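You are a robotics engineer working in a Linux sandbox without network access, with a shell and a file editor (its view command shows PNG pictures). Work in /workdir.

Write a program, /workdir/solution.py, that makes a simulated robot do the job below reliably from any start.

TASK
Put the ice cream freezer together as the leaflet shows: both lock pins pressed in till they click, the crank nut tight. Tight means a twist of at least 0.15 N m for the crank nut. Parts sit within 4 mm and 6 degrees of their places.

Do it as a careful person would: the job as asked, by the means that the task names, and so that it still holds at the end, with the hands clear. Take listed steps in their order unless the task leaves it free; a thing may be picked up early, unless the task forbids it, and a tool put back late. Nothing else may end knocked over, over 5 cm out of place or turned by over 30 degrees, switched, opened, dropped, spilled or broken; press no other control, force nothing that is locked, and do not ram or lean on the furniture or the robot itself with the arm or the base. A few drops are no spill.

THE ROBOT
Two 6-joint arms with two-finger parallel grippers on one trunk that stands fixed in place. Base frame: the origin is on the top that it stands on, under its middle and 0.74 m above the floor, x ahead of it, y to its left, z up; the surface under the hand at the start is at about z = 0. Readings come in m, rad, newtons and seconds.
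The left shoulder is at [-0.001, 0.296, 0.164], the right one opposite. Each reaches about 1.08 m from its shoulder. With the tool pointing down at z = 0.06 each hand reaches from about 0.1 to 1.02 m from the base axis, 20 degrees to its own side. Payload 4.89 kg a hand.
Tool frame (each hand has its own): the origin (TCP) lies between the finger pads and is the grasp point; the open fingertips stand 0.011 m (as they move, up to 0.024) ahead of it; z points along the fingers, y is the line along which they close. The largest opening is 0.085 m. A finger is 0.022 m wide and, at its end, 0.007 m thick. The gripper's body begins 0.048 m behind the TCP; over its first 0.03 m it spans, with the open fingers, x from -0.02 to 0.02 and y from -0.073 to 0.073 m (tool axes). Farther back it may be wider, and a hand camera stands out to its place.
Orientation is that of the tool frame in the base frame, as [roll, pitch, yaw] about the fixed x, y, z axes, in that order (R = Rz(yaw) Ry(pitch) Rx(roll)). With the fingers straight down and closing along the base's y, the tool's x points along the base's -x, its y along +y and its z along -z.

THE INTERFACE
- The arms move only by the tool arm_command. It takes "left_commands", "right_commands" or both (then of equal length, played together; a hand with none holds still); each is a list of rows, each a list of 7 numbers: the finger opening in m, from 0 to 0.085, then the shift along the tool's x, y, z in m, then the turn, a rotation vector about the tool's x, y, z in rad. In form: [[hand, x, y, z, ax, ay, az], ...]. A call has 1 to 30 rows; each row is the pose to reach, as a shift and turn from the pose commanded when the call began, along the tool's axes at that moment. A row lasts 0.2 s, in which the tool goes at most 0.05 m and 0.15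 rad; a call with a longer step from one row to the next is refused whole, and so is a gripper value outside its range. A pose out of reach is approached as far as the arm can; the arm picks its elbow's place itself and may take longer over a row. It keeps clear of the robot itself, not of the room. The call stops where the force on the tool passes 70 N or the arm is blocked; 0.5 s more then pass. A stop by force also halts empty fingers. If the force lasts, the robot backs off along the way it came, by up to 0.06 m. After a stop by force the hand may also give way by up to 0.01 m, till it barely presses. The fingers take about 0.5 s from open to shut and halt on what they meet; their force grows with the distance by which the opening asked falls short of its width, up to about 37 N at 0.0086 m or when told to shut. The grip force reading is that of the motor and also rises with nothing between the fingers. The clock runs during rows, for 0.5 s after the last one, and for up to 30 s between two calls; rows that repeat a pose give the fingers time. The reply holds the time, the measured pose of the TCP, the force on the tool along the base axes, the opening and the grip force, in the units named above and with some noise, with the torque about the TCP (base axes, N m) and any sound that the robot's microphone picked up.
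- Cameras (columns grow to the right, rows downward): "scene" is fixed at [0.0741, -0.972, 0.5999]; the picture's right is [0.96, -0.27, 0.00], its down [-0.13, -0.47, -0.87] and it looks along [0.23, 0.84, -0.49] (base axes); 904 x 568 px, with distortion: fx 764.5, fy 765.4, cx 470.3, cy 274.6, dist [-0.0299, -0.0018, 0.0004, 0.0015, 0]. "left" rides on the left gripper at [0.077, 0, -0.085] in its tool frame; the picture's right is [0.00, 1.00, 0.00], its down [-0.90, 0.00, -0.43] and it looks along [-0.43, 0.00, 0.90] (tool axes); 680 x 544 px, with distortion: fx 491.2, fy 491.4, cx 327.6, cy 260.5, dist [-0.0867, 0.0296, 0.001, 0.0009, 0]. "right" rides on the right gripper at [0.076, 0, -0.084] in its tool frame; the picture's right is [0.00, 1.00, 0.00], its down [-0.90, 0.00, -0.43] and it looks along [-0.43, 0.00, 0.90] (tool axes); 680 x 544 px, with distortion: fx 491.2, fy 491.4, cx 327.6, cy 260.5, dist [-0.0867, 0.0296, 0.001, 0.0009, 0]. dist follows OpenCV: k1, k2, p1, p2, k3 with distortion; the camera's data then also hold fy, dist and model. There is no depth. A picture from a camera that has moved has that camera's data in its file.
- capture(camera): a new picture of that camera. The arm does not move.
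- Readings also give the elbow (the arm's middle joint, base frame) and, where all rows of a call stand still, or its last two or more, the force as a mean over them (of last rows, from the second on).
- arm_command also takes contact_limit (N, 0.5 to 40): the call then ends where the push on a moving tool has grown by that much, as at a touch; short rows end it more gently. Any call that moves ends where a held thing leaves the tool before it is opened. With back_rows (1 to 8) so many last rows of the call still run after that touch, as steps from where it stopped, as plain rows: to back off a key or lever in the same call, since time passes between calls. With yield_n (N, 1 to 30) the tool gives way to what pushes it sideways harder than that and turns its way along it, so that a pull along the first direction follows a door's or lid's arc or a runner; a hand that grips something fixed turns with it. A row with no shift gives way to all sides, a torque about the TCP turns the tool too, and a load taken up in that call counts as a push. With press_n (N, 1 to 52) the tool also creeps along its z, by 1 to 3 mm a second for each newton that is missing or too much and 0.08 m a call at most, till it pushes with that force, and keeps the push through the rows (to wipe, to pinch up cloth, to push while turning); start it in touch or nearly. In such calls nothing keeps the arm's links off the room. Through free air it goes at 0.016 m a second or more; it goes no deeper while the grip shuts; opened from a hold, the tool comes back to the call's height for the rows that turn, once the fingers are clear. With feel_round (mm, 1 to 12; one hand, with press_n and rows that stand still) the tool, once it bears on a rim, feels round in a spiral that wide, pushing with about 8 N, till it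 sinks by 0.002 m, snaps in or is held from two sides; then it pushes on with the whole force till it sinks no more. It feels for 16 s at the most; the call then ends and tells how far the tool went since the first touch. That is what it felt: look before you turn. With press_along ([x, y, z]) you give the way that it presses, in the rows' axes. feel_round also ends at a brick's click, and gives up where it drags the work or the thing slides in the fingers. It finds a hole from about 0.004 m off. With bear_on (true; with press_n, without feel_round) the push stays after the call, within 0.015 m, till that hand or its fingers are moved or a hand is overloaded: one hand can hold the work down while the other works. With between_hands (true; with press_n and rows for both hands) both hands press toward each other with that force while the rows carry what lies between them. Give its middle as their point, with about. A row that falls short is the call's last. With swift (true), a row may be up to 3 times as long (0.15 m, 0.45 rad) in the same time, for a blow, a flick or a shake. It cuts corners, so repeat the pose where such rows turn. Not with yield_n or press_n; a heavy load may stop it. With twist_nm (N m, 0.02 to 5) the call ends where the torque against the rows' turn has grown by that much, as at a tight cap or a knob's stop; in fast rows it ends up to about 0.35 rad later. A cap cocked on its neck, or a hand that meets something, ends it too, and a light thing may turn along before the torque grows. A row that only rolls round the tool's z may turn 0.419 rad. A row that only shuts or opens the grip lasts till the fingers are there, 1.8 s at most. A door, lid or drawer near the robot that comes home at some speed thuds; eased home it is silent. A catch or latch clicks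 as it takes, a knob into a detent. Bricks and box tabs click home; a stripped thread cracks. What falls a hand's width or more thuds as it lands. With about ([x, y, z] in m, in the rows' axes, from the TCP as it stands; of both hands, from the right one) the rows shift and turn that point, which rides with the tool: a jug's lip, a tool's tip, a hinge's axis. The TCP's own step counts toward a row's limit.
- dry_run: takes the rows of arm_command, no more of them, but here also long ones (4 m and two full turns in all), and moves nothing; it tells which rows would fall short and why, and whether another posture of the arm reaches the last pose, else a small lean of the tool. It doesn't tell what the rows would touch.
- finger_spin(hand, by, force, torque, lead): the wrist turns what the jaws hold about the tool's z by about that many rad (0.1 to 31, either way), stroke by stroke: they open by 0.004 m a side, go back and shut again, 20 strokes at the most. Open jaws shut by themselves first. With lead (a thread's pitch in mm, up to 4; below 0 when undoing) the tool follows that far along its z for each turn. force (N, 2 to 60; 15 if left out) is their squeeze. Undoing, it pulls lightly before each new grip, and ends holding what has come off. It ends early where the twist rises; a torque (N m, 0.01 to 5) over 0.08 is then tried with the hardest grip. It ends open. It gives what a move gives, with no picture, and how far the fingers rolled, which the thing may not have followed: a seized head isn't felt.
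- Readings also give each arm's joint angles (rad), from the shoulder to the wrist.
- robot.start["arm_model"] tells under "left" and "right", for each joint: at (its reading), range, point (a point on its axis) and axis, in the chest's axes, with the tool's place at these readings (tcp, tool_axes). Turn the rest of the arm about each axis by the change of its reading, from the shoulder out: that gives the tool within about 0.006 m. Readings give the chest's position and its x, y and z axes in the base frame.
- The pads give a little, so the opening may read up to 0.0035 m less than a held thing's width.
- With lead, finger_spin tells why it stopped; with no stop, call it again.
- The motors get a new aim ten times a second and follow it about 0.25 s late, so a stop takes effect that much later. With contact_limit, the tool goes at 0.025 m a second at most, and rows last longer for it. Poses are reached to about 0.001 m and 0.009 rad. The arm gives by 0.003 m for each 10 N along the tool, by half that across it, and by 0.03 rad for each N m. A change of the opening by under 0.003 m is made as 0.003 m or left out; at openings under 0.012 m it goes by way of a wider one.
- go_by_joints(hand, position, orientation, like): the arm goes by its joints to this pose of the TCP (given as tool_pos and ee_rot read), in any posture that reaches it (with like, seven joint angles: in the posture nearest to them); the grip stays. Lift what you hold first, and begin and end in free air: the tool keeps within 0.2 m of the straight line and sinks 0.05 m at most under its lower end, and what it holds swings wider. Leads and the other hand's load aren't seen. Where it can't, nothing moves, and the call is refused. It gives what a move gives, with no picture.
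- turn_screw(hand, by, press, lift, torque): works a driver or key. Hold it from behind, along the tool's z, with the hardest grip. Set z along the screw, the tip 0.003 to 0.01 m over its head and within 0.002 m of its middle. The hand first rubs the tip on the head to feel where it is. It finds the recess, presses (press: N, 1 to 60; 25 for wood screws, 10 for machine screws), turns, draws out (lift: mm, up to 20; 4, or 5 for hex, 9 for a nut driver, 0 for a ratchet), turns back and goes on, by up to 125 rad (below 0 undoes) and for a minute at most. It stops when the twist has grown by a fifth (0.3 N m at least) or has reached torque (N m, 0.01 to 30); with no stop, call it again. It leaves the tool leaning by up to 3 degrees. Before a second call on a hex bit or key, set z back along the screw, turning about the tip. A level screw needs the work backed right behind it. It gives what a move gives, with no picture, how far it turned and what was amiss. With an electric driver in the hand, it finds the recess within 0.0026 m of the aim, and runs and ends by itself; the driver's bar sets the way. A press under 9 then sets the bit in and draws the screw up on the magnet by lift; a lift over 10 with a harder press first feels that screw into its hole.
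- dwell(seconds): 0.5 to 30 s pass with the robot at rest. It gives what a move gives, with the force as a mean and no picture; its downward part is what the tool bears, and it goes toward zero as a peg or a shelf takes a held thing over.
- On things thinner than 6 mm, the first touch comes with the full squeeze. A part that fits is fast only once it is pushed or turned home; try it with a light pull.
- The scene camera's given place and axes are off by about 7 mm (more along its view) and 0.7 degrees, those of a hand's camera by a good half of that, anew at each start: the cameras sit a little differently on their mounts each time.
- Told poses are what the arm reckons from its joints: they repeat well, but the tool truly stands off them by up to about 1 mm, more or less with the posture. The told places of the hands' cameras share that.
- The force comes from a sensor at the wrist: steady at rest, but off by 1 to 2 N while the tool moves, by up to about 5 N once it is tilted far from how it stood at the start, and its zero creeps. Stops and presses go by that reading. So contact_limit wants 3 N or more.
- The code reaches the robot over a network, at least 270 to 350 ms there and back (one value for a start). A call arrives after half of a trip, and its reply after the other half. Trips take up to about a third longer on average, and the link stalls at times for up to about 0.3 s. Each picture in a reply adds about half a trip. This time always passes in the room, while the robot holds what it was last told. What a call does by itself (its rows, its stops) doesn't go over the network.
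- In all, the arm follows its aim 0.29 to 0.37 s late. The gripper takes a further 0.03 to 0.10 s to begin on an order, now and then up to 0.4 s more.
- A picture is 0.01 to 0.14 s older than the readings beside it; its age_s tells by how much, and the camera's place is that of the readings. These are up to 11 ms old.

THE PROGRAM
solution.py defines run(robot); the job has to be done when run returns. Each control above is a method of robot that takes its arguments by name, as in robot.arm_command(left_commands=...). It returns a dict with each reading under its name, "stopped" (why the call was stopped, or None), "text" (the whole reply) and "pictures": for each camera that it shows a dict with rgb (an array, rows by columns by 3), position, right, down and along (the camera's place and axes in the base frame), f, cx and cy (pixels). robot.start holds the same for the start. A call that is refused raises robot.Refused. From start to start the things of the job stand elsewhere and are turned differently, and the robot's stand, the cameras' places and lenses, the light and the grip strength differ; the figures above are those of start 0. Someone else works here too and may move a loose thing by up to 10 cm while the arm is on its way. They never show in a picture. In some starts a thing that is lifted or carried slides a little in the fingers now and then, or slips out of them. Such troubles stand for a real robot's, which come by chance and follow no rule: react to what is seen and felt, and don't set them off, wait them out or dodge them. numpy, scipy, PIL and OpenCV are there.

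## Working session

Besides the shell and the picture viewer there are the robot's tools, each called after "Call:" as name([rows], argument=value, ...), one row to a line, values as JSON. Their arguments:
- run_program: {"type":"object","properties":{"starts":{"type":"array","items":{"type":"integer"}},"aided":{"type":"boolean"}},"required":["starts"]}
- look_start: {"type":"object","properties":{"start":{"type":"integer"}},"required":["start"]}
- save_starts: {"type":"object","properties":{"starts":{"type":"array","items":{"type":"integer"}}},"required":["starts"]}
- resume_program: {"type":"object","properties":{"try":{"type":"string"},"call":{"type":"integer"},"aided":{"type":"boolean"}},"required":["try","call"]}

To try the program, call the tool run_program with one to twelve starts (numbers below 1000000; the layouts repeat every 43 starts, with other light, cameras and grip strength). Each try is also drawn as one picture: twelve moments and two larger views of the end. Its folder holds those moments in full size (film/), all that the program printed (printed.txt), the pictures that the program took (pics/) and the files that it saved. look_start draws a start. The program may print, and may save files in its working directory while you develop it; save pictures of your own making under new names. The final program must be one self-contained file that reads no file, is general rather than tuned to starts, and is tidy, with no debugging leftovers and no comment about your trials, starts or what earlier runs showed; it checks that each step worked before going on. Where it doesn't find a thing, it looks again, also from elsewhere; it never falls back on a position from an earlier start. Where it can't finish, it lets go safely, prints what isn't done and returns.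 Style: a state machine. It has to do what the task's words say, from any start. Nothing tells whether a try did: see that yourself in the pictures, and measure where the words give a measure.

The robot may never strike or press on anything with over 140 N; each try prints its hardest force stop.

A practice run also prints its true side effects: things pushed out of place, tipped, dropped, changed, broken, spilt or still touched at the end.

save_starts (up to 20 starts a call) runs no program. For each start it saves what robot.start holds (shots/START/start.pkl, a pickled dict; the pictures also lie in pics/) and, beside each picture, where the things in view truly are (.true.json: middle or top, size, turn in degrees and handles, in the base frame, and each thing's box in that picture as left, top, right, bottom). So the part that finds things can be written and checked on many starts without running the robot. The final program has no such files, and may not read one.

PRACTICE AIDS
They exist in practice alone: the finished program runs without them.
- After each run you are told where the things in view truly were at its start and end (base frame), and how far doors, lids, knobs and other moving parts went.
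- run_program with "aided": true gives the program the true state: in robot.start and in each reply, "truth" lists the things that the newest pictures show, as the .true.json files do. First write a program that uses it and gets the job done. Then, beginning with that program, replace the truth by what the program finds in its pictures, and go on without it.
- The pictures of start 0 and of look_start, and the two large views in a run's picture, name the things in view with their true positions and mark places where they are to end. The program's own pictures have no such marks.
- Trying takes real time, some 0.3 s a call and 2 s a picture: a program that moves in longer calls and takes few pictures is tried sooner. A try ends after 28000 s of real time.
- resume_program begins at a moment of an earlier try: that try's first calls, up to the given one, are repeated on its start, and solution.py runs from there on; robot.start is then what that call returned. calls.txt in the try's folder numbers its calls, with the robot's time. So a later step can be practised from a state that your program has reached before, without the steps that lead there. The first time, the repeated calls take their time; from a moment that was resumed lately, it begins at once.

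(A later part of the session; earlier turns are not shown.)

Call:
run_program(starts=[43,24,22,2,4,25], aided=true)

```text
start 43: the program ran to its end; ended at 1067 s after 642 calls; force stops 0; side effects: none; picture: runs/041_start43/film.png
truly, at the start (base frame, m): freezer tub middle [0.4, -0.075, 0.094], turned -90.0 degrees; cream can middle [0.424, 0.154, 0.064], turned -72.0 degrees; dasher middle [0.532, 0.303, 0.104], turned -166.0 degrees; can lid middle [0.198, 0.25, 0.015], turned -161.0 degrees; freezer bridge middle [0.483, -0.391, 0.009], turned -70.0 degrees; bearing bush middle [0.454, -0.303, 0.024], turned 6.0 degrees; freezer crank middle [0.18, -0.033, 0.026], turned -76.0 degrees; lock pin middle [0.229, -0.282, 0.011], turned 128.0 degrees; lock pin middle [0.219, -0.396, 0.011], turned -25.0 degrees; crank nut middle [0.241, -0.128, 0.012], turned -26.0 degrees; leaflet middle [0.677, -0.057, 0.133], turned -91.0 degrees; pin holder middle [0.375, -0.33, 0.015], turned -90.0 degrees
truly, at the end (base frame, m): freezer tub middle [0.4, -0.075, 0.094], turned -90.0 degrees; cream can middle [0.4, -0.075, 0.08], turned -103.0 degrees; can lid middle [0.4, -0.076, 0.15], turned 168.0 degrees; freezer bridge middle [0.4, -0.076, 0.185], turned -91.0 degrees; bearing bush middle [0.4, -0.076, 0.192], turned 116.0 degrees; freezer crank middle [0.371, -0.098, 0.231], turned -143.0 degrees; lock pin middle [0.399, -0.175, 0.186], turned 162.0 degrees; lock pin middle [0.401, 0.025, 0.186], turned -83.0 degrees; crank nut middle [0.401, -0.076, 0.231], turned -37.0 degrees
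crank nut: tightened with 0.33 N m
The freezer is put together.

start 24: the program ran to its end; ended at 1041 s after 638 calls; force stops 0; side effects: none; picture: runs/041_start24/film.png
truly, at the start (base frame, m): freezer tub middle [0.272, -0.073, 0.094], turned -173.0 degrees; cream can middle [0.436, 0.136, 0.064], turned -154.0 degrees; dasher middle [0.53, 0.341, 0.104], turned -18.0 degrees; can lid middle [0.186, 0.163, 0.015], turned 81.0 degrees; freezer bridge middle [0.445, -0.349, 0.009], turned -88.0 degrees; bearing bush middle [0.437, -0.33, 0.03], turned 170.0 degrees; freezer crank middle [0.281, -0.261, 0.026], turned 29.0 degrees; lock pin middle [0.22, -0.35, 0.011], turned -111.0 degrees; lock pin middle [0.096, -0.108, 0.011], turned -31.0 degrees; crank nut middle [0.514, -0.253, 0.012], turned 134.0 degrees; leaflet middle [0.665, -0.107, 0.133], turned -89.0 degrees; pin holder middle [0.375, -0.33, 0.015], turned -90.0 degrees
truly, at the end (base frame, m): freezer tub middle [0.272, -0.073, 0.094], turned -173.0 degrees; cream can middle [0.272, -0.074, 0.08], turned 173.0 degrees; can lid middle [0.272, -0.073, 0.15], turned 87.0 degrees; freezer bridge middle [0.271, -0.073, 0.185], turned 8.0 degrees; bearing bush middle [0.272, -0.073, 0.192], turned -144.0 degrees; freezer crank middle [0.298, -0.098, 0.231], turned -45.0 degrees; lock pin middle [0.371, -0.06, 0.186], turned -12.0 degrees; lock pin middle [0.173, -0.086, 0.186], turned 121.0 degrees; crank nut middle [0.272, -0.073, 0.231], turned 163.0 degrees
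crank nut: tightened with 0.30 N m
The freezer is put together.

start 22: the program ran to its end; ended at 1164 s after 504 calls; force stops 0; side effects: none; picture: runs/041_start22/film.png
truly, at the start (base frame, m): freezer tub middle [0.228, 0.005, 0.094], turned -71.0 degrees; cream can middle [0.45, 0.121, 0.064], turned 70.0 degrees; dasher middle [0.469, 0.302, 0.104], turned 44.0 degrees; can lid middle [0.215, 0.236, 0.015], turned -159.0 degrees; freezer bridge middle [0.54, -0.377, 0.009], turned 9.0 degrees; bearing bush middle [0.229, -0.335, 0.013], turned -58.0 degrees; freezer crank middle [0.342, -0.5, 0.026], turned 26.0 degrees; lock pin middle [0.503, -0.231, 0.011], turned 141.0 degrees; lock pin middle [0.477, -0.104, 0.011], turned -75.0 degrees; crank nut middle [0.342, -0.206, 0.012], turned -135.0 degrees; leaflet middle [0.658, 0.036, 0.133], turned -89.0 degrees
truly, at the end (base frame, m): freezer tub middle [0.228, 0.005, 0.094], turned -71.0 degrees; cream can middle [0.229, 0.004, 0.08], turned 37.0 degrees; dasher middle [0.594, 0.358, 0.023], turned 69.0 degrees; can lid middle [0.215, 0.236, 0.015], turned -159.0 degrees; freezer bridge middle [0.54, -0.377, 0.009], turned 9.0 degrees; bearing bush middle [0.229, -0.335, 0.013], turned -58.0 degrees; freezer crank middle [0.342, -0.5, 0.026], turned 26.0 degrees; lock pin middle [0.503, -0.231, 0.011], turned 141.0 degrees; lock pin middle [0.477, -0.104, 0.011], turned -75.0 degrees; crank nut middle [0.342, -0.206, 0.012], turned -135.0 degrees
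the dasher sticks 51 mm above its place
the dasher sticks 50 mm above its place
the dasher sticks 49 mm above its place
INSERT: the dasher does not go in
SET_DOWN: something lies where the dasher was to be put
SET_DOWN: something lies where the dasher was to be put
SET_DOWN: something lies where the dasher was to be put
SET_DOWN: something lies where the dasher was to be put
SET_DOWN: something lies where the dasher was to be put
SURVEY: the dasher slipped out of the fingers
PICK: the dasher has moved
not found: dasher
not found: dasher
CHOOSE: the dasher is not found
PICK: the dasher has moved
not found: dasher
CHOOSE: the dasher is not found
Not done: dasher, lid, bridge, lock pin, lock pin, bush, crank, crank nut

start 2: the program ran to its end; ended at 1353 s after 779 calls; force stops 0; side effects: none; picture: runs/041_start2/film.png
truly, at the start (base frame, m): freezer tub middle [0.323, 0.069, 0.094], turned -92.0 degrees; cream can middle [0.106, 0.054, 0.064], turned -90.0 degrees; dasher middle [0.334, 0.421, 0.104], turned -170.0 degrees; can lid middle [0.426, 0.298, 0.015], turned -88.0 degrees; freezer bridge middle [0.45, -0.225, 0.009], turned -80.0 degrees; bearing bush middle [0.156, -0.112, 0.012], turned -82.0 degrees; freezer crank middle [0.076, -0.171, 0.026], turned -38.0 degrees; lock pin middle [0.223, -0.109, 0.011], turned -33.0 degrees; lock pin middle [0.213, -0.372, 0.011], turned 124.0 degrees; crank nut middle [0.257, -0.25, 0.012], turned -139.0 degrees; leaflet middle [0.63, 0.082, 0.133], turned -92.0 degrees; pin holder middle [0.325, -0.18, 0.015], turned -90.0 degrees
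truly, at the end (base frame, m): freezer tub middle [0.323, 0.069, 0.094], turned -92.0 degrees; cream can middle [0.322, 0.069, 0.08], turned 115.0 degrees; can lid middle [0.323, 0.07, 0.15], turned -122.0 degrees; freezer bridge middle [0.323, 0.069, 0.185], turned 88.0 degrees; bearing bush middle [0.323, 0.069, 0.192], turned -75.0 degrees; freezer crank middle [0.293, 0.049, 0.231], turned -147.0 degrees; lock pin middle [0.327, 0.169, 0.186], turned -69.0 degrees; lock pin middle [0.318, -0.03, 0.186], turned -122.0 degrees; crank nut middle [0.323, 0.069, 0.231], turned -117.0 degrees
INSERT: the cream can slipped out of the fingers
PICK: the cream can has moved
INSERT: the lock pin slipped out of the fingers
PICK: the right arm would fall short
crank nut: tightened with 0.30 N m
The freezer is put together.

start 4: the program ran to its end; ended at 1172 s after 654 calls; force stops 0; side effects: none; picture: runs/041_start4/film.png
truly, at the start (base frame, m): freezer tub middle [0.221, 0.005, 0.094], turned 178.0 degrees; cream can middle [0.502, 0.215, 0.064], turned -64.0 degrees; dasher middle [0.3, 0.391, 0.104], turned -154.0 degrees; can lid middle [0.112, 0.186, 0.015], turned -33.0 degrees; freezer bridge middle [0.508, -0.111, 0.009], turned -91.0 degrees; bearing bush middle [0.568, -0.207, 0.012], turned -16.0 degrees; freezer crank middle [0.122, -0.15, 0.026], turned 22.0 degrees; lock pin middle [0.232, -0.327, 0.011], turned -140.0 degrees; lock pin middle [0.223, -0.161, 0.011], turned 94.0 degrees; crank nut middle [0.298, -0.322, 0.012], turned -83.0 degrees; leaflet middle [0.683, 0.01, 0.133], turned -91.0 degrees; pin holder middle [0.375, -0.23, 0.015], turned -90.0 degrees
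truly, at the end (base frame, m): freezer tub middle [0.221, 0.005, 0.094], turned 178.0 degrees; cream can middle [0.221, 0.004, 0.08], turned -107.0 degrees; dasher middle [0.223, 0.004, 0.124], turned 135.0 degrees; can lid middle [0.222, 0.004, 0.15], turned -55.0 degrees; freezer bridge middle [0.222, 0.004, 0.185], turned 178.0 degrees; bearing bush middle [0.222, 0.005, 0.192], turned 128.0 degrees; freezer crank middle [0.244, -0.025, 0.231], turned -53.0 degrees; lock pin middle [0.121, 0.009, 0.186], turned 38.0 degrees; lock pin middle [0.321, 0.002, 0.186], turned -114.0 degrees; crank nut middle [0.223, 0.004, 0.231], turned -53.0 degrees
PICK: the bush is not where it was
crank nut: tightened with 0.32 N m
The freezer is put together.

start 25: the program ran to its end; ended at 972 s after 597 calls; force stops 0; side effects: none; picture: runs/041_start25/film.png
truly, at the start (base frame, m): freezer tub middle [0.367, 0.086, 0.094], turned -88.0 degrees; cream can middle [0.534, 0.508, 0.064], turned 146.0 degrees; dasher middle [0.387, 0.39, 0.104], turned -98.0 degrees; can lid middle [0.234, 0.296, 0.015], turned 80.0 degrees; freezer bridge middle [0.499, -0.205, 0.009], turned -73.0 degrees; bearing bush middle [0.294, -0.303, 0.012], turned -10.0 degrees; freezer crank middle [0.28, -0.116, 0.026], turned 165.0 degrees; lock pin middle [0.513, -0.016, 0.011], turned -106.0 degrees; lock pin middle [0.304, -0.441, 0.011], turned 145.0 degrees; crank nut middle [0.152, -0.054, 0.012], turned -142.0 degrees; leaflet middle [0.681, 0.095, 0.133], turned -90.0 degrees; pin holder middle [0.375, -0.18, 0.015], turned -90.0 degrees
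truly, at the end (base frame, m): freezer tub middle [0.367, 0.086, 0.094], turned -88.0 degrees; cream can middle [0.366, 0.085, 0.08], turned 97.0 degrees; can lid middle [0.367, 0.085, 0.15], turned 51.0 degrees; freezer bridge middle [0.367, 0.085, 0.185], turned 92.0 degrees; bearing bush middle [0.368, 0.085, 0.192], turned 21.0 degrees; freezer crank middle [0.339, 0.062, 0.231], turned -142.0 degrees; lock pin middle [0.37, -0.014, 0.186], turned -119.0 degrees; lock pin middle [0.364, 0.186, 0.186], turned -102.0 degrees; crank nut middle [0.368, 0.085, 0.231], turned -141.0 degrees
INSERT: the lock pin slipped out of the fingers
crank nut: tightened with 0.30 N m
The freezer is put together.
```

```bash
cd /workdir; grep -v "^\[recover" runs/041_start22/log.txt | cut -c1-175 | sed -n 1,78p
```

```text
[survey #0-26 t44 cpu18] 
[choose #26-26 t44 cpu0] cream can l 0>0 c0.6 at [ 0.45   0.122 -0.   ]
   #29 confirm  can:(-0.0,0.3,0.0) t0.0/0 0.85/96
   #33 confirm  can:(0.2,0.2,-0.7) t0.0/0 0.71/107
[pick #26-42 t84 cpu0] 
   #43 sight_held  can:(0.4,-0.3,-0.1) t0.5/1 0.71/73 0.72/73 0.72/73 d[-1.1  1.1  0.1] r[-0.2  0.1 -0.2]
[carry #42-43 t84 cpu0] cream can l 0>0 c0.6 at [0.451 0.122 0.074]
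   #48 sight_freezer tub:(0.6,0.5,-0.4) t0.0/0 y-0.4 0.81/83
   #51 sight_held  can:(0.6,0.4,-0.2) t0.2/0 0.79/72 0.79/72 0.79/72 d[-0.3  0.4  1.1] r[-0.1 -0.2  0. ]
   #51 sight_freezer tub:(0.7,0.3,-0.6) t0.0/0 y-0.4 0.73/168
   #61 l {'contact_limit': 6} z140.3 F[0.1, -0.2, -1.7] Tz0.0 w0.0036  row 6 (left hand): touch; the comman
   #65 check_seat  can:(0.3,-0.6,-0.7) t0.2/0 z15.3 0.85/103
cream can: in place
[insert #43-65 t118 cpu1] 
[choose #65-65 t118 cpu0] dasher l 0>0 c0.2 at [0.469 0.302 0.   ]
   #68 confirm sher:(-0.3,-0.5,0.1) t0.0/0 y0.8 0.65/132
   #72 confirm sher:(0.5,-0.1,-0.1) t0.0/0 y0.5 0.63/186
[pick #65-79 t139 cpu0] 
   #80 sight_held sher:(-0.0,0.9,49.7) t0.1/2 y0.5 0.27/140 0.29/141 0.29/141 d[0. 0. 0.] r[ 0. -0. -0.]
[carry #79-80 t139 cpu0] dasher l 0>0 c0.2 at [0.469 0.302 0.075]
   #83 sight_freezer tub:(0.3,0.4,-0.2) t0.0/0 y-0.2  can:(-0.2,-0.2,-0.3) t0.2/0 0.67/183 0.67/96
   #86 sight_held sher:(-0.0,0.1,51.3) t2.0/2 y1.5 0.38/135 0.38/141 0.35/118 d[ 3.8  0.8 -0.7] r[-0.5  1.7 -1.6]
   #86 sight_freezer tub:(0.3,0.4,-0.1) t0.0/0 y-0.2  can:(-0.2,-0.1,-0.1) t0.2/0 0.70/394 0.72/186
   #91 l {'contact_limit': 6} z235.2 F[-0.2, -0.2, 0.1] Tz0.01 w0.0076  row 25 (left hand): touch; the comma
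   #92 l {'press_n': 9, 'feel_round': 4} z235.0 F[-1.5, 0.9, 7.4] Tz0.0 w0.0076  
the dasher sticks 51 mm above its place
   #96 sight_held sher:(0.7,0.6,49.5) t0.2/2 y-0.6 0.34/136 0.36/137 0.43/133 d[0. 0. 0.] r[ 0. -0.  0.]
   #96 sight_freezer tub:(0.6,-0.1,-0.6) t0.0/0 y-0.4  can:(0.1,0.4,-0.3) t0.2/0 0.70/386 0.70/188
   #102 l {'contact_limit': 6} z234.9 F[0.4, -0.6, 0.6] Tz0.0 w0.0076  row 25 (left hand): touch; the comma
   #103 l {'press_n': 9, 'feel_round': 4} z234.0 F[0.1, 1.7, 6.2] Tz-0.01 w0.0076  
the dasher sticks 50 mm above its place
   #107 sight_held sher:(0.1,0.4,48.6) t0.1/1 y-6.5 0.35/134 0.38/130 0.37/140 d[0. 0. 0.] r[ 0. -0.  0.]
   #107 sight_freezer tub:(0.4,-0.1,-0.8) t0.0/0 y-0.2  can:(0.7,0.7,-0.5) t0.2/0 0.62/393 0.54/190
   #113 l {'contact_limit': 6} z234.0 F[0.2, -0.4, 0.9] Tz0.0 w0.0076  row 25 (left hand): touch; the comma
   #114 l {'press_n': 9, 'feel_round': 4} z233.3 F[-1.6, 0.0, 7.5] Tz-0.01 w0.0076  
the dasher sticks 49 mm above its place
[insert #80-117 t253 cpu2] 
INSERT: the dasher does not go in
[survey #117-141 t296 cpu14] 
   #142 sight_held sher:(0.7,-0.1,48.7) t2.1/3 y-10.7 0.22/135 0.27/137 0.28/142 d[0. 0. 0.] r[ 0. -0.  0.]
[carry #141-142 t296 cpu0] dasher l* 0>-2 c0.2 at [0.36  0.404 0.302]
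   #145 sight_held sher:(-2.5,0.5,53.7) t0.3/1 y-10.3 0.22/130 0.26/130 0.29/136 d[0. 0. 0.] r[ 0. -0.  0.]
   #147 l {'contact_limit': 5} z218.0 F[1.4, -0.1, 0.3] Tz0.02 w0.0076  row 3 (left hand): touch; the comman
[set_down #142-147 t314 cpu0] 
SET_DOWN: something lies where the dasher was to be put
[survey #147-171 t355 cpu12] 
   #172 sight_held sher:(-20.7,-3.3,55.2) t1.6/9 y-9.9 0.16/133 0.24/134 0.29/121 d[0. 0. 0.] r[ 0. -0.  0.]
[carry #171-172 t355 cpu0] dasher l* 0>-2 c0.2 at [0.362 0.404 0.301]
   #175 sight_held sher:(-17.1,-3.4,54.6) t0.8/7 y-9.4 0.23/136 0.27/134 0.26/119 d[0. 0. 0.] r[ 0. -0.  0.]
   #177 l {'contact_limit': 5} z211.1 F[0.7, 0.6, 0.6] Tz0.02 w0.0076  row 6 (left hand): touch; the comman
[set_down #172-177 t373 cpu0] 
SET_DOWN: something lies where the dasher was to be put
[survey #177-201 t416 cpu12] 
   #202 sight_held sher:(-15.1,-2.7,44.2) t2.1/4 y-8.8 0.24/133 0.28/133 0.40/152 d[0. 0. 0.] r[ 0. -0.  0.]
[carry #201-202 t416 cpu0] dasher l* 0>-2 c0.2 at [0.36  0.405 0.302]
   #205 sight_held sher:(-16.2,-2.9,44.4) t0.1/5 y-8.8 0.24/133 0.31/136 0.33/124 d[0. 0. 0.] r[ 0. -0.  0.]
   #207 l {'contact_limit': 5} z210.8 F[0.2, -0.1, 0.0] Tz0.0 w0.0076  row 4 (left hand): touch; the comman
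[set_down #202-207 t434 cpu0] 
SET_DOWN: something lies where the dasher was to be put
[survey #207-231 t475 cpu12] 
   #232 sight_held sher:(-13.9,-2.9,44.0) t2.1/3 y-9.5 0.25/137 0.31/136 0.34/153 d[0. 0. 0.] r[ 0. -0.  0.]
[carry #231-232 t475 cpu0] dasher l* 0>-2 c0.2 at [0.359 0.405 0.303]
   #235 sight_held sher:(-14.7,-2.5,44.4) t0.3/4 y-9.0 0.27/136 0.29/130 0.32/125 d[0. 0. 0.] r[ 0. -0.  0.]
   #237 l {'contact_limit': 5} z210.4 F[0.5, 0.0, -0.2] Tz0.01 w0.0076  row 4 (left hand): touch; the comman
[set_down #232-237 t493 cpu0] 
SET_DOWN: something lies where the dasher was to be put
[survey #237-261 t534 cpu11] 
   #262 sight_held sher:(-12.2,-1.6,44.1) t1.7/2 y-9.8 0.25/137 0.31/137 0.32/126 d[0. 0. 0.] r[ 0. -0.  0.]
[carry #261-262 t534 cpu0] dasher l* 0>-2 c0.2 at [0.36  0.404 0.3  ]
   #265 sight_held sher:(-12.9,-2.4,47.8) t0.1/3 y-8.9 0.25/136 0.28/121 0.28/122 d[0. 0. 0.] r[ 0. -0.  0.]
   #267 l {'contact_limit': 5} z213.8 F[0.7, 0.1, -0.8] Tz0.0 w0.0076  row 3 (left hand): touch; the comman
[set_down #262-267 t551 cpu0] 
SET_DOWN: something lies where the dasher was to be put
   #269 l {} z348.2 F[-0.1, 0.2, -0.1] Tz-0.01 w0.0  row 6 (left hand): the held thing left the tool; the commanded pose is now the measu
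[survey #267-269 t553 cpu0] 
SURVEY: the dasher slipped out of the fingers
[survey #275-330 t686 cpu77] 
[choose #330-330 t686 cpu11] dasher l* 0>1 c4.2 at [0.499 0.395 0.043]
```

```bash
cd /workdir && wc -l src/*.py && cat src/h_job.py
```

```text
   210 src/a_geometry.py
   230 src/b_parts.py
   190 src/c_arm.py
   241 src/d_motion.py
   161 src/e_vision.py
   172 src/f_search.py
   385 src/g_plan.py
   601 src/h_job.py
  2190 total


# -------------------------------------------------------------------- the job

State = Enum('State', 'SURVEY CHOOSE PICK ROLL CARRY SET_DOWN INSERT PRESS START_NUT BRACE TIGHTEN '
                      'ALIGN RECOVER INSPECT FINISH GIVE_UP END')

SEARCH_ORDER = [[LEAFLET], [TUB], [CAN], [LID], [DASHER], [HOLDER, BRIDGE, BUSH], [CRANK], [PIN], [PIN], [NUT]]
SURVEYS = [[(0.54, 0.22, 0), (0.36, 0.38, -90), (0.33, 0.10, -90)],
           [(0.16, 0.10, -90), (0.24, 0.52, -90), (0.62, 0.46, 0), (0.56, 0.0, 0)]]
PATIENCE = 16        # plans and troubles in one step before the job is given up
TOUCH = 5            # N
SNUG = 0.16          # N m that tell that the nut has come down on the crank
TWIST = 0.28         # N m to which it is tightened
CRANK_ANGLE = -52 * DEG


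def raised(pose, height):
    """The same pose at another height (mm)."""
    return shift(z=height * MM - pose[2, 3]) @ pose


class Job:
    """The state machine. Each state is a method that returns the next state."""

    def __init__(self, robot):
        self.robot = robot
        self.room = Room()
        self.arms = [Arm(robot, name, self.room) for name in ('left', 'right')]
        self.uncalibrated = {arm: [View(robot.start['pictures'][arm.name], arm)] for arm in self.arms}
        self.freezer = []       # the tub and what is in or on it
        self.done = 0           # steps of the leaflet
        self.plan = None
        self.banned = []
        self.upset = set()      # kinds of things that may have fallen
        self.effort = 0         # plans and troubles in the present step
        self.turner = None      # the arm that turns the nut
        self.stroke_start = None
        self.mishap = None      # the state in which the last trouble came, and that trouble

    def run(self):
        state = State.SURVEY
        while state is not State.END:
            try:
                state = getattr(self, state.name.lower())()
            except (Trouble, self.robot.Refused) as trouble:
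                print(f'{state.name}: {trouble}')
                self.effort += 1
                self.mishap = state, trouble
                if state in (State.FINISH, State.GIVE_UP):
                    return
                state = State.RECOVER if self.effort < PATIENCE else State.GIVE_UP

    @property
    def step(self):
        return STEPS[self.done]

    @property
    def carrier(self):
        return next((arm for arm in self.arms if arm.held), None)

    def part(self, model):
        return next(thing for thing in self.freezer if thing.model is model)

    def loose(self, model=None):
        return [thing for thing in self.room.things
                if thing not in self.freezer and thing.model in ([model] if model else GRIPS)]

    def on_axis(self, part, height):
        """The point at a height (mm) on the line along which the present step's part meets another."""
        side = np.sign(part.pose[:3, 0] @ self.freezer[0].pose[:3, 0])
        foot = mapped(part.pose, (side * self.step.along * MM, 0, 0))
        return foot + part.pose[:3, 2] * (height * MM - foot[2]) / part.pose[2, 2]

    def advance(self):
        print(f'{self.step.model.name}: in place')
        self.done, self.effort, self.banned = self.done + 1, 0, []
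        return State.CHOOSE if self.done < len(STEPS) else State.FINISH

    # ------------------------------------------------------------------ looking

    def survey(self):
        """Look over the table with both hands, and from more places if something is not found."""
        views = []
        for arm in self.arms:
            arm.park()
            if not arm.held and arm.opening < OPEN:
                arm.grip(OPEN)
        for places in SURVEYS:
            for arm in self.arms:
                for x, y, turn in places:
                    side = arm.linkage.side
                    x, y = arm.chance.normal((x, y), min(0.008 * self.effort, 0.05))
                    try:
                        arm.travel(lookout(arm, (x, y * side, 0), 0.56, turn * side * DEG))
                    except NoWay:
                        continue
                    views.append(arm.look())
                arm.park()
                if arm in self.uncalibrated:
                    calibrate(arm, [view for view in views if view.arm is arm] + self.uncalibrated.pop(arm))
            missing = self.take_stock(views)
            if missing:
                print('not found:', ', '.join(model.name for model in missing))
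                self.upset.update(missing)
            elif self.effort < PATIENCE / 2:
                break
        if TUB in missing:
            raise Trouble('the tub is not found')
        return State.CARRY if self.carrier else State.CHOOSE

    def take_stock(self, views):
        """Find everything anew in some views; tells which of the needed things are missing."""
        room, mosaic = self.room, Mosaic(views)
        if self.freezer and fit(self.freezer, views, [], freedom(4, 0.5, 0.01, 2)).trust < 0.45:
            moved = search(mosaic, TUB, [])
            if moved is None:
                return [TUB]
            tub = self.freezer[0].pose
            turn = wrapped(heading(moved.pose) - heading(tub), np.pi)
            for thing in self.freezer:
                thing.pose = frame(moved.position, UP * turn) @ frame(-tub[:3, 3]) @ thing.pose
        known = self.freezer + [arm.held for arm in self.arms if arm.held]
        things, spare, missing = list(known), [thing.model for thing in known], []
        others = [solid for thing in self.freezer for solid in thing.solids()]
        mosaic.cover(others)
        for group in SEARCH_ORDER:
            covered = len(others)
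            for model in group:
                if model in spare:
                    spare.remove(model)
                elif thing := search(mosaic, model, others, model in self.upset):
                    things.append(thing)
                    others += thing.solids()
                elif model is not HOLDER:
                    missing.append(model)
            mosaic.cover(others[covered:])
        room.things = things
        room.left_wall, room.front_wall = mosaic.left_end / MM - 20, mosaic.front_end / MM - 20
        room.unseen = [box(570, 790, -400, 400, 0, 275)] if LEAFLET in missing else []
        self.freezer = self.freezer or room.all_of(TUB)
        return missing

    def confirm(self, thing, views, across):
        """Measure a loose thing again; tells whether it is still about where it was."""
        trial = copy.copy(thing)
        found = recognise(trial, views, self.room.solids([thing]), across, thing.model in self.upset).trust > 0.42
        if found:
            thing.pose = trial.pose
        return found

    def sight_freezer(self, views, parts=()):
        """Measure the freezer as a whole, and then some of its parts on their own."""
        room, held = self.room, [arm.held for arm in self.arms]
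        trials = [copy.copy(thing) for thing in self.freezer]
        if fit(trials, views, room.solids(self.freezer + held), freedom(2, 0.7, 0.01, 0.7)).trust < 0.4:
            raise Lost('the freezer is not where it was')
        for thing, trial in zip(self.freezer, trials):
            thing.pose = trial.pose
        for thing in parts:
            fit([thing], views, room.solids([thing] + held), freedom(0.8, 0.2, 0.3 * (thing.model is DASHER), 0.2))

    def sight_held(self, view):
        """Measure how the part sits in the fingers, allowing that it may have slid."""
        arm, view = view.arm, copy.copy(view)
        view.load = []
        pivot = mapped(arm.tool, (0, 0, fingertip(arm.width) - 0.008))
        axes = np.kron(np.eye(2), arm.tool[:3, :3])
        own_turn = np.r_[np.cross(arm.held.position - pivot, arm.held.pose[:3, 2]), arm.held.pose[:3, 2]]
        tries = []
        for slide, turn, bonus in ((0.6, 1, 0.07), (2, 4, 0.035), (6, 12, 0)):
            spread = axes @ np.diag([slide * MM, 0.25 * MM, slide * MM, 0.5 * DEG, turn * DEG, 0.3 * DEG])
            spread = np.c_[spread, own_turn * turn * DEG * bool(arm.held.model.period)]
            trial = copy.copy(arm.held)
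            match = fit([trial], [view], self.room.solids([arm.held]), spread, 1.3, pivot)
            tries.append((match.trust + bonus, trial.pose))
        trust, pose = max(tries, key=lambda entry: entry[0])
        if trust > 0.42:
            arm.held.pose = pose
            arm.take(arm.held)

    # ----------------------------------------------------------------- choosing

    def targets(self):
        """The poses, with costs, in which the present step's part may be put into the freezer."""
        step, tub = self.step, self.freezer[0]
        turns = np.arange(0, 360, {BRIDGE: 180, CRANK: 30}.get(step.model, 20)) * DEG
        turns += (CRANK_ANGLE + 3 * DEG) * (step.model is CRANK)
        poses = np.array([tub.pose @ shift(step.along * MM, 0, max(step.seat, step.lowest) * MM) @ yawed(turn)
                          for turn in turns])
        costs = np.zeros(len(poses))
        if step.model is CRANK:
            costs = np.array([min(bracing(self.room, Thing(CRANK, pose))[0], 8) for pose in poses])
            costs += 0.8 * (np.abs(wrapped(turns - CRANK_ANGLE, np.pi)) > 0.1)
        return poses, costs

    def choose(self):
        """Plan the next move: fit the part if that can be done in one go, else rearrange."""
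        self.effort += 1
        if self.effort > PATIENCE:
            return State.GIVE_UP
        room, step, things = self.room, self.step, self.loose(self.step.model)
        if not things:
            raise Lost(f'the {step.model.name} is not found')
        neighbours = sorted(((min(gaps(thing.solids(), spots(other.outline(UP))).min() for thing in things), other)
                             for other in self.loose() if other not in things), key=lambda entry: entry[0])
        riders = [other for gap, other in neighbours
                  if gap < 3 * MM and spots(other.outline(UP))[:, 2].min() > 5 * MM]
        targets = self.targets()
        for rank in range(6):
            plans = []
            for planner in () if riders else (plan_onward, plan_regrasp):
                if not any(plan and plan.cost < 4 for plan in plans):
                    plans += [planner(room, thing, targets, step, rank, self.banned) for thing in things]
            for other in riders or [other for gap, other in neighbours if gap < 0.07]:
                if not any(plans):
                    plans.append(plan_move(room, other, free_places(room, other), None, rank, self.banned))
            if any(plans):
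                self.plan = min(filter(None, plans), key=lambda plan: plan.cost + (plan.step is None))
                return State.PICK
        self.banned = []
        raise Lost(f'no way is found to take the {step.model.name}')

    # ------------------------------------------------------------ moving a part

    def pick(self):
        plan = self.plan
        arm, thing, grip = plan.arm, plan.thing, plan.grip
        planned = copy.copy(thing)
        arm.partner.travel(plan.park)
        arm.travel(lookout(arm, grip.ends(thing)[1], 0.3, heading(plan.tool)))
        if not self.confirm(thing, [arm.look()], 4):
            raise Lost(f'the {thing.model.name} is not where it was')
        if displacement(planned, thing) > 5 * MM:
            return State.CHOOSE
        arm.grip(plan.opening)
        arm.travel(carried(planned, thing, plan.tool) @ shift(z=-HOVER))
        if not self.confirm(thing, [arm.look()], 2):
            raise Lost(f'the {thing.model.name} has moved')
        if displacement(planned, thing) > 7 * MM:
            return State.CHOOSE
        tool = carried(planned, thing, plan.tool)
        arm.settle(tool @ shift(z=-HOVER + 0.01))
        if not arm.slide(tool, 0.005, contact_limit=TOUCH):
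            arm.settle(tool)
        elif np.linalg.norm((tool - arm.tool)[:3, 3]) > 4 * MM:
            self.banned.append((arm, arm.linkage.solve(tool)[0]))
            raise Lost(f'the fingers met something on their way to the {thing.model.name}')
        if plan.track:
            plan.track = [carried(planned, thing, motion @ plan.tool) for motion in plan.track]
            return State.ROLL
        arm.grip(0)
        if abs(arm.width / MM - grip.width) > grip.play:
            arm.grip(plan.opening)
            raise Lost(f'the fingers do not hold the {thing.model.name}')
        thing.pose = frame(arm.tool[:3, 1] * (inverse(tool) @ arm.tool)[1, 3]) @ thing.pose
        arm.take(thing)
        arm.slide(shift(z=HOVER) @ arm.tool, 0.012)
        return State.CARRY

    def roll(self):
        """Roll the lying can along between the open fingers."""
        arm, can, poses = self.plan.arm, self.plan.thing, np.array(self.plan.track)
        hold = inverse(arm.tool) @ can.pose
        for some in np.array_split(poses, len(poses) // 30 + 1):
            if arm.follow(some, contact_limit=2 * TOUCH)['stopped']:
                raise Lost('the cream can has rolled against something')
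        can.pose = arm.tool @ hold
        if not self.confirm(can, [self.let_go(arm)], 6):
            raise Lost('the cream can has rolled away')
        return State.CHOOSE

    def carry(self):
        """See how the part sits in the fingers, and decide where it can go from there."""
        arm, plan = self.carrier, self.plan
        thing = arm.held
        self.sight_held(arm.look())
        for step in dict.fromkeys([plan.step, None]):
            targets = self.targets() if step else spun(free_places(self.room, thing), thing, arm.tool)
            if plan.step is None and plan.target is not None:
                targets = np.r_[[plan.target], targets[0]], np.r_[-6, targets[1]]
            target, cost = delivery(arm, arm.partner.joints, thing, arm.tool, plan.opening, targets, step, -MM)
            if np.isfinite(cost):
                plan.target, plan.step = target, step
                return State.INSERT if step else State.SET_DOWN
        raise NoWay(f'there is no place for the {thing.model.name}')

    def let_go(self, arm):
        """Open the fingers, draw them back and look at what was held."""
        arm.held = None
        arm.grip(self.plan.opening)
        arm.back_off(0.05)
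        return arm.look()

    def set_down(self):
        arm, target = self.carrier, self.plan.target
        thing = arm.held
        arm.travel(shift(z=0.05) @ target @ inverse(arm.hold))
        self.sight_held(arm.look())
        tool = target @ inverse(arm.hold)
        if arm.slide(shift(z=0.012) @ tool, 0.005, contact_limit=TOUCH):
            self.plan.target = None
            raise Lost(f'something lies where the {thing.model.name} was to be put')
        arm.slide(shift(z=-0.004) @ tool, 0.002, contact_limit=TOUCH)
        if not self.confirm(thing, [self.let_go(arm)], 5):
            raise Lost(f'the {thing.model.name} did not stay where it was put')
        return State.CHOOSE

    def insert(self):
        """Line the part up with what it goes into or onto, and lower it till it rests."""
        arm, step = self.carrier, self.step
        thing, guide, base = arm.held, self.part(step.guide), self.part(step.base)
        parts = [part for part in dict.fromkeys([guide, base]) if part.model is not TUB]
        level = inverse(self.freezer[0].pose) @ self.plan.target

        def tool_at(part, height):
            turned = self.freezer[0].pose @ level
            turned[:3, 3] = self.on_axis(part, height)
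            return turned @ inverse(arm.hold)

        arm.travel(lookout(arm, self.on_axis(guide, step.clear - 30), self.sighting_distance(arm),
                           heading(tool_at(guide, step.clear)), [guide, base]))
        views = [arm.look()]
        self.sight_freezer(views, parts)
        arm.travel(tool_at(guide, step.clear + 10))
        for attempt in range(3):
            views[1:] = [arm.look()]
            self.sight_held(views[1])
            views[1].load = placed(arm.load, arm.tool)
            self.sight_freezer(views, parts)
            if np.linalg.norm(self.on_axis(guide, step.led) - self.on_axis(base, step.led)) > 5 * MM:
                raise Lost(f'the {guide.model.name} is not in line with the {base.model.name}')
            arm.settle(tool_at(guide, step.clear))
            for part, height in ((guide, step.led), (base, step.highest + 3), (base, step.lowest)):
                if thing.position[2] > height * MM and not self.lower(arm, tool_at(part, height), step.highest):
                    break
            if thing.position[2] < step.highest * MM:
                break
            print(f'the {thing.model.name} sticks {thing.position[2] / MM - step.seat:.0f} mm above its place')
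            arm.slide(shift(z=(step.clear + 10) * MM - thing.position[2]) @ arm.tool, 0.01)
        else:
            self.plan.step = self.plan.target = None
            raise Trouble(f'the {thing.model.name} does not go in')
        self.freezer.append(thing)
        if thing.model is NUT:
            return State.START_NUT
        view = self.let_go(arm)
        self.check_seat(thing, view)
        return State.PRESS if step.press and thing.position[2] > (step.seat + 1) * MM else self.advance()

    def sighting_distance(self, arm):
        """How far the camera must be from the freezer's top for the load to stay clear of it."""
        return 0.16 + max((solid.skin(0.02)[:, 2].max() for solid in arm.load), default=0.03)

    def lower(self, arm, tool, highest):
        """Lower what is held to a tool pose, feeling round where it catches; tells whether it got there."""
        for _ in range(2):
            far = np.linalg.norm((tool - arm.tool)[:3, 3]) > 0.05
            if not arm.slide(tool, 0.005 if far else 0.0025, contact_limit=TOUCH + 1):
                return True
            before = arm.held.position[2]
            if before < highest * MM:
                break
            down = (-arm.tool[2, :3]).tolist()
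            arm.command(arm.rows([arm.tool] * 2), press_n=9, feel_round=4, press_along=down)
            arm.relax()
            if not highest * MM < arm.held.position[2] < before - 1.5 * MM:
                break
            tool = frame((arm.tool - tool)[:3, 3] * (1, 1, 0)) @ tool
        return False

    def check_seat(self, thing, view):
        """Make sure from a picture that a part has stayed where it was let go."""
        trial = copy.copy(thing)
        spin = 2 if thing.model.period else 0.01
        match = fit([trial], [view], self.room.solids([thing]), freedom(1.5, 1, 1, spin))
        if match.count > 20 and (match.trust < 0.36 or displacement(thing, trial) > 6 * MM):
            self.freezer.remove(thing)
            raise Lost(f'the {thing.model.name} is not in its place')

    # ---------------------------------------------------------- pressing home

    def over(self, place, opening, without):
        """The handiest arm and upright tool pose that put the fingertips on a place."""
        tools = [hand_at(place + UP * fingertip(opening), turn * DEG) for turn in range(0, 360, 15)]
        options = []
        for arm in self.arms:
            costs = risks(arm, [approach(tool) for tool in tools], opening, arm.partner.parks()[0], without)
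            costs += 0.1 * np.abs([turn_of(inverse(arm.tool) @ tool)[2] for tool in tools])
            costs += arm is not self.plan.arm
            options.append((costs.min(), arm, tools[costs.argmin()]))
        cost, arm, tool = min(options, key=lambda option: option[0])
        if not np.isfinite(cost):
            raise NoWay('no hand can get over the freezer')
        arm.partner.park()
        arm.grip(opening)
        arm.travel(tool @ shift(z=-0.04))
        return arm, tool

    def press(self):
        """Press the part home with the fingertips, harder each time, till it is down at its seat."""
        step, thing = self.step, self.freezer[-1]
        opening, face = step.press[0] * MM, step.press[1] * MM
        arm, tool = self.over(thing.position + UP * face, opening, [thing, self.part(DASHER)])
        seat = (step.seat * MM + face) + fingertip(opening)
        goal = shift(z=seat - 0.005 - tool[2, 3]) @ tool
        arm.settle(tool @ shift(z=-0.008))
        if not arm.slide(goal, 0.002, contact_limit=TOUCH):
            raise Trouble(f'the fingers do not find the {thing.model.name}')
        clicked = False
        for force in (28, 28, 38, 50):
            reply = arm.command(arm.rows([arm.tool] * 10), press_n=force)
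            clicked |= bool(reply.get('heard'))
            proud = arm.tool[2, 3] - seat
            if proud < (2 if clicked else 0.8) * MM:
                break
        arm.relax()
        thing.pose = raised(thing.pose, step.seat + max(proud / MM, 0))
        arm.back_off(0.05)
        if proud > 2 * MM:
            raise Trouble(f'the {thing.model.name} stays {proud / MM:.0f} mm proud')
        return self.advance()

    # ------------------------------------------------------------------ the nut

    def stroke(self, arm, angle, **options):
        """Turn the nut in the fingers while pressing on it, which keeps the dasher from turning along."""
        shares = np.r_[0, 0, np.linspace(0, 1, int(np.ceil(angle / 0.35)) + 1), 1, 1]
        return arm.command([[0.0, 0, 0, 0, 0, 0, angle * share] for share in shares], press_n=11, **options)

    def start_nut(self):
        """Give the nut its first turn, so that it is safe to let go."""
        arm = self.carrier
        arm.held = None
        self.stroke(arm, 225 * DEG, twist_nm=SNUG)
        arm.relax()
        self.let_go(arm)
        return State.BRACE

    def sight_crank(self, arm):
        """Measure where the crank points and how high the nut stands."""
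        crank, nut = self.part(CRANK), self.part(NUT)
        arm.travel(lookout(arm, crank.position, 0.28, heading(arm.tool)))
        views, others = [arm.look()], self.room.solids([crank, nut])
        tries = [Thing(CRANK, frame(crank.position) @ yawed(turn * DEG)) for turn in range(0, 360, 10)]
        crank.pose = max(tries, key=lambda trial: fit(
            [trial], views, others + nut.solids(), freedom(0.5, 1, 2, 4)).merit).pose
        if fit([nut], views, others + crank.solids(), freedom(1, 3, 0.01, 12)).trust < 0.42:
            self.freezer.remove(nut)
            raise Lost('the nut is not on the shaft')

    def brace(self):
        """Put one hand's open fingers round the crank's knob."""
        crank, arm = self.part(CRANK), self.plan.arm
        arm.partner.park()
        self.sight_crank(arm)
        _, helper, fork, self.stroke_start = bracing(self.room, crank)
        if helper is None:
            raise NoWay('no hand can get at the crank')
        self.turner = helper.partner
        self.turner.park()
        helper.grip(FORK)
        helper.travel(fork @ shift(z=-HOVER))
        planned = copy.copy(crank)
        fit([crank], [helper.look()], self.room.solids([crank]), freedom(1, 1, 0.5, 1))
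        fork = carried(planned, crank, fork)
        helper.settle(fork @ shift(z=-HOVER + 0.01))
        if helper.slide(fork, 0.005, contact_limit=TOUCH):
            raise Trouble("the fingers do not get round the crank's knob")
        return State.TIGHTEN

    def reach_nut(self, turn=0.0):
        """Put the turning hand's open fingers round the nut, this far into a stroke; gives that pose."""
        arm, nut, tool = self.turner, self.part(NUT), self.stroke_start @ yawed(turn)
        arm.grip(LOOSE)
        arm.travel(tool @ shift(z=-0.06))
        fit([nut], [arm.look()], self.room.solids([nut]), freedom(1, 0.5, 0.01, 12))
        tool[:2, 3] = nut.position[:2]
        arm.settle(tool @ shift(z=-0.05))
        if arm.slide(tool, 0.005, contact_limit=TOUCH):
            raise Trouble('the fingers do not get round the nut')
        arm.settle(tool)
        return tool

    def tighten(self):
        """Run the nut down in quick strokes; once it is snug, go on in small steps till it bears the twist."""
        arm, nut, start = self.turner, self.part(NUT), self.reach_nut()
        snug = False
        for _ in range(24):
            zero = arm.torque[2]
            arm.grip(0)
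            if abs(arm.width / MM - GRIPS[NUT].width) > GRIPS[NUT].play:
                raise Lost('the fingers do not hold the nut')
            for _ in range(15 if snug else 1):
                reply = self.stroke(arm, STROKE / 15) if snug else self.stroke(arm, STROKE, twist_nm=SNUG)
                twist = arm.torque[2] - zero
                if twist > TWIST:
                    break
            give = arm.force[2] / STIFFNESS
            arm.grip(LOOSE)
            if snug and twist > TWIST:
                print(f'crank nut: tightened with {twist:.2f} N m')
                nut.pose = raised(nut.pose, self.step.seat)
                arm.roll(0, give)
                return State.ALIGN
            snug = bool(reply['stopped']) or twist > SNUG / 2
            arm.roll(turn_of(inverse(arm.tool) @ start)[2], give)
            arm.settle(start, 0.8 * MM)
        raise Trouble('the nut does not get tight')

    def align(self):
        """Check that the nut is right down, and turn the crank by it to where the leaflet shows it."""
        arm, crank, nut = self.turner, self.part(CRANK), self.part(NUT)
        arm.back_off(0.05)
        fit([nut], [arm.look()], self.room.solids([nut]), freedom(0.4, 3, 0.01, 12))
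        if nut.position[2] / MM > self.step.seat + 3.5:
            raise Trouble('the nut is tight before it is down')
        arm.partner.back_off(HOVER)
        arm.partner.park()
        for _ in range(3):
            self.sight_crank(arm)
            miss = wrapped(heading(crank.pose) - heading(self.freezer[0].pose) - CRANK_ANGLE, np.pi)
            if abs(miss) < 3 * DEG:
                break
            self.reach_nut(max(-miss, 0))
            arm.grip(0)
            arm.roll(miss, twist_nm=SNUG / 2)
            arm.grip(LOOSE)
            arm.back_off(0.05)
        return self.advance()

    # ------------------------------------------------- troubles, and the end

    def withdraw(self):
        """Take the hands out of wherever they are, lifting what they hold."""
        for arm in sorted(self.arms, key=lambda arm: arm.tool[2, 2]):
            arm.relax()
            if arm.held and abs(arm.width / MM - self.plan.grip.width) > self.plan.grip.play + 1:
                arm.held = None
            if not arm.held and arm.opening == 0 and arm.width > 2 * MM:
                arm.grip(min(arm.width + 0.012, OPEN))
            for _ in range(5):
                if arm.present_clearances(arm.joints[None])[0, 0] > 0.012:
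                    break
                arm.slide(shift(z=0.04) @ arm.tool if arm.held else arm.tool @ shift(z=-0.04), 0.01)

    def inspect(self):
        """Look whether a part that was lost over the freezer has fallen into its place."""
        step, arm, thing = self.step, self.plan.arm, self.plan.thing
        arm.grip(OPEN)
        arm.travel(lookout(arm, raised(thing.pose, 190)[:3, 3], 0.28, heading(arm.tool)))
        views, others = [arm.look()], self.room.solids([thing])
        seat = self.freezer[0].pose @ shift(step.along * MM)
        turns = np.arange(0, 180, 12) * DEG if step.model is DASHER else [0]
        trials = [Thing(step.model, seat @ shift(z=height * MM) @ yawed(turn))
                  for height in (step.seat, step.highest - 4) for turn in turns]
        spread = freedom(1.5, 2, 1, 4 if step.model is DASHER else 0.3)
        match, best = max(((fit([trial], views, others, spread), trial) for trial in trials),
                          key=lambda entry: entry[0].merit)
        if match.trust < 0.5 or best.position[2] > step.highest * MM:
            return State.SURVEY
        thing.pose = best.pose
        self.freezer.append(thing)
        return State.PRESS if step.press else self.advance()

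    def recover(self):
        state, trouble = self.mishap
        self.withdraw()
        if isinstance(trouble, Lost) and self.plan:
            self.upset.add(self.plan.thing.model)
        if len(self.freezer) > self.done + 1:
            return State.BRACE if self.step.model is NUT else State.PRESS
        if isinstance(trouble, NoWay) and state is State.PICK and not self.carrier:
            self.banned.append((self.plan.arm, np.r_[self.plan.arm.linkage.solve(self.plan.tool)[0, :5], np.nan]))
            return State.CHOOSE
        if state is State.INSERT and self.plan.step and not self.carrier and self.step.model not in (CRANK, NUT) \
                and np.linalg.norm((self.plan.thing.pose - self.plan.target)[:2, 3]) < 0.04:
            return State.INSPECT
        return State.SURVEY

    def finish(self):
        self.withdraw()
        for arm in self.arms:
            arm.park()
        if self.done == len(STEPS):
            print('The freezer is put together.')
        return State.END

    def give_up(self):
        """Put down what is held, clear the hands and say what is left."""
        print('Not done:', ', '.join(step.model.name for step in STEPS[self.done:]))
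        self.withdraw()
        if self.carrier:
            self.plan.step = self.plan.target = None
            self.carry()
            self.set_down()
        return State.FINISH


def run(robot):
    Job(robot).run()
```

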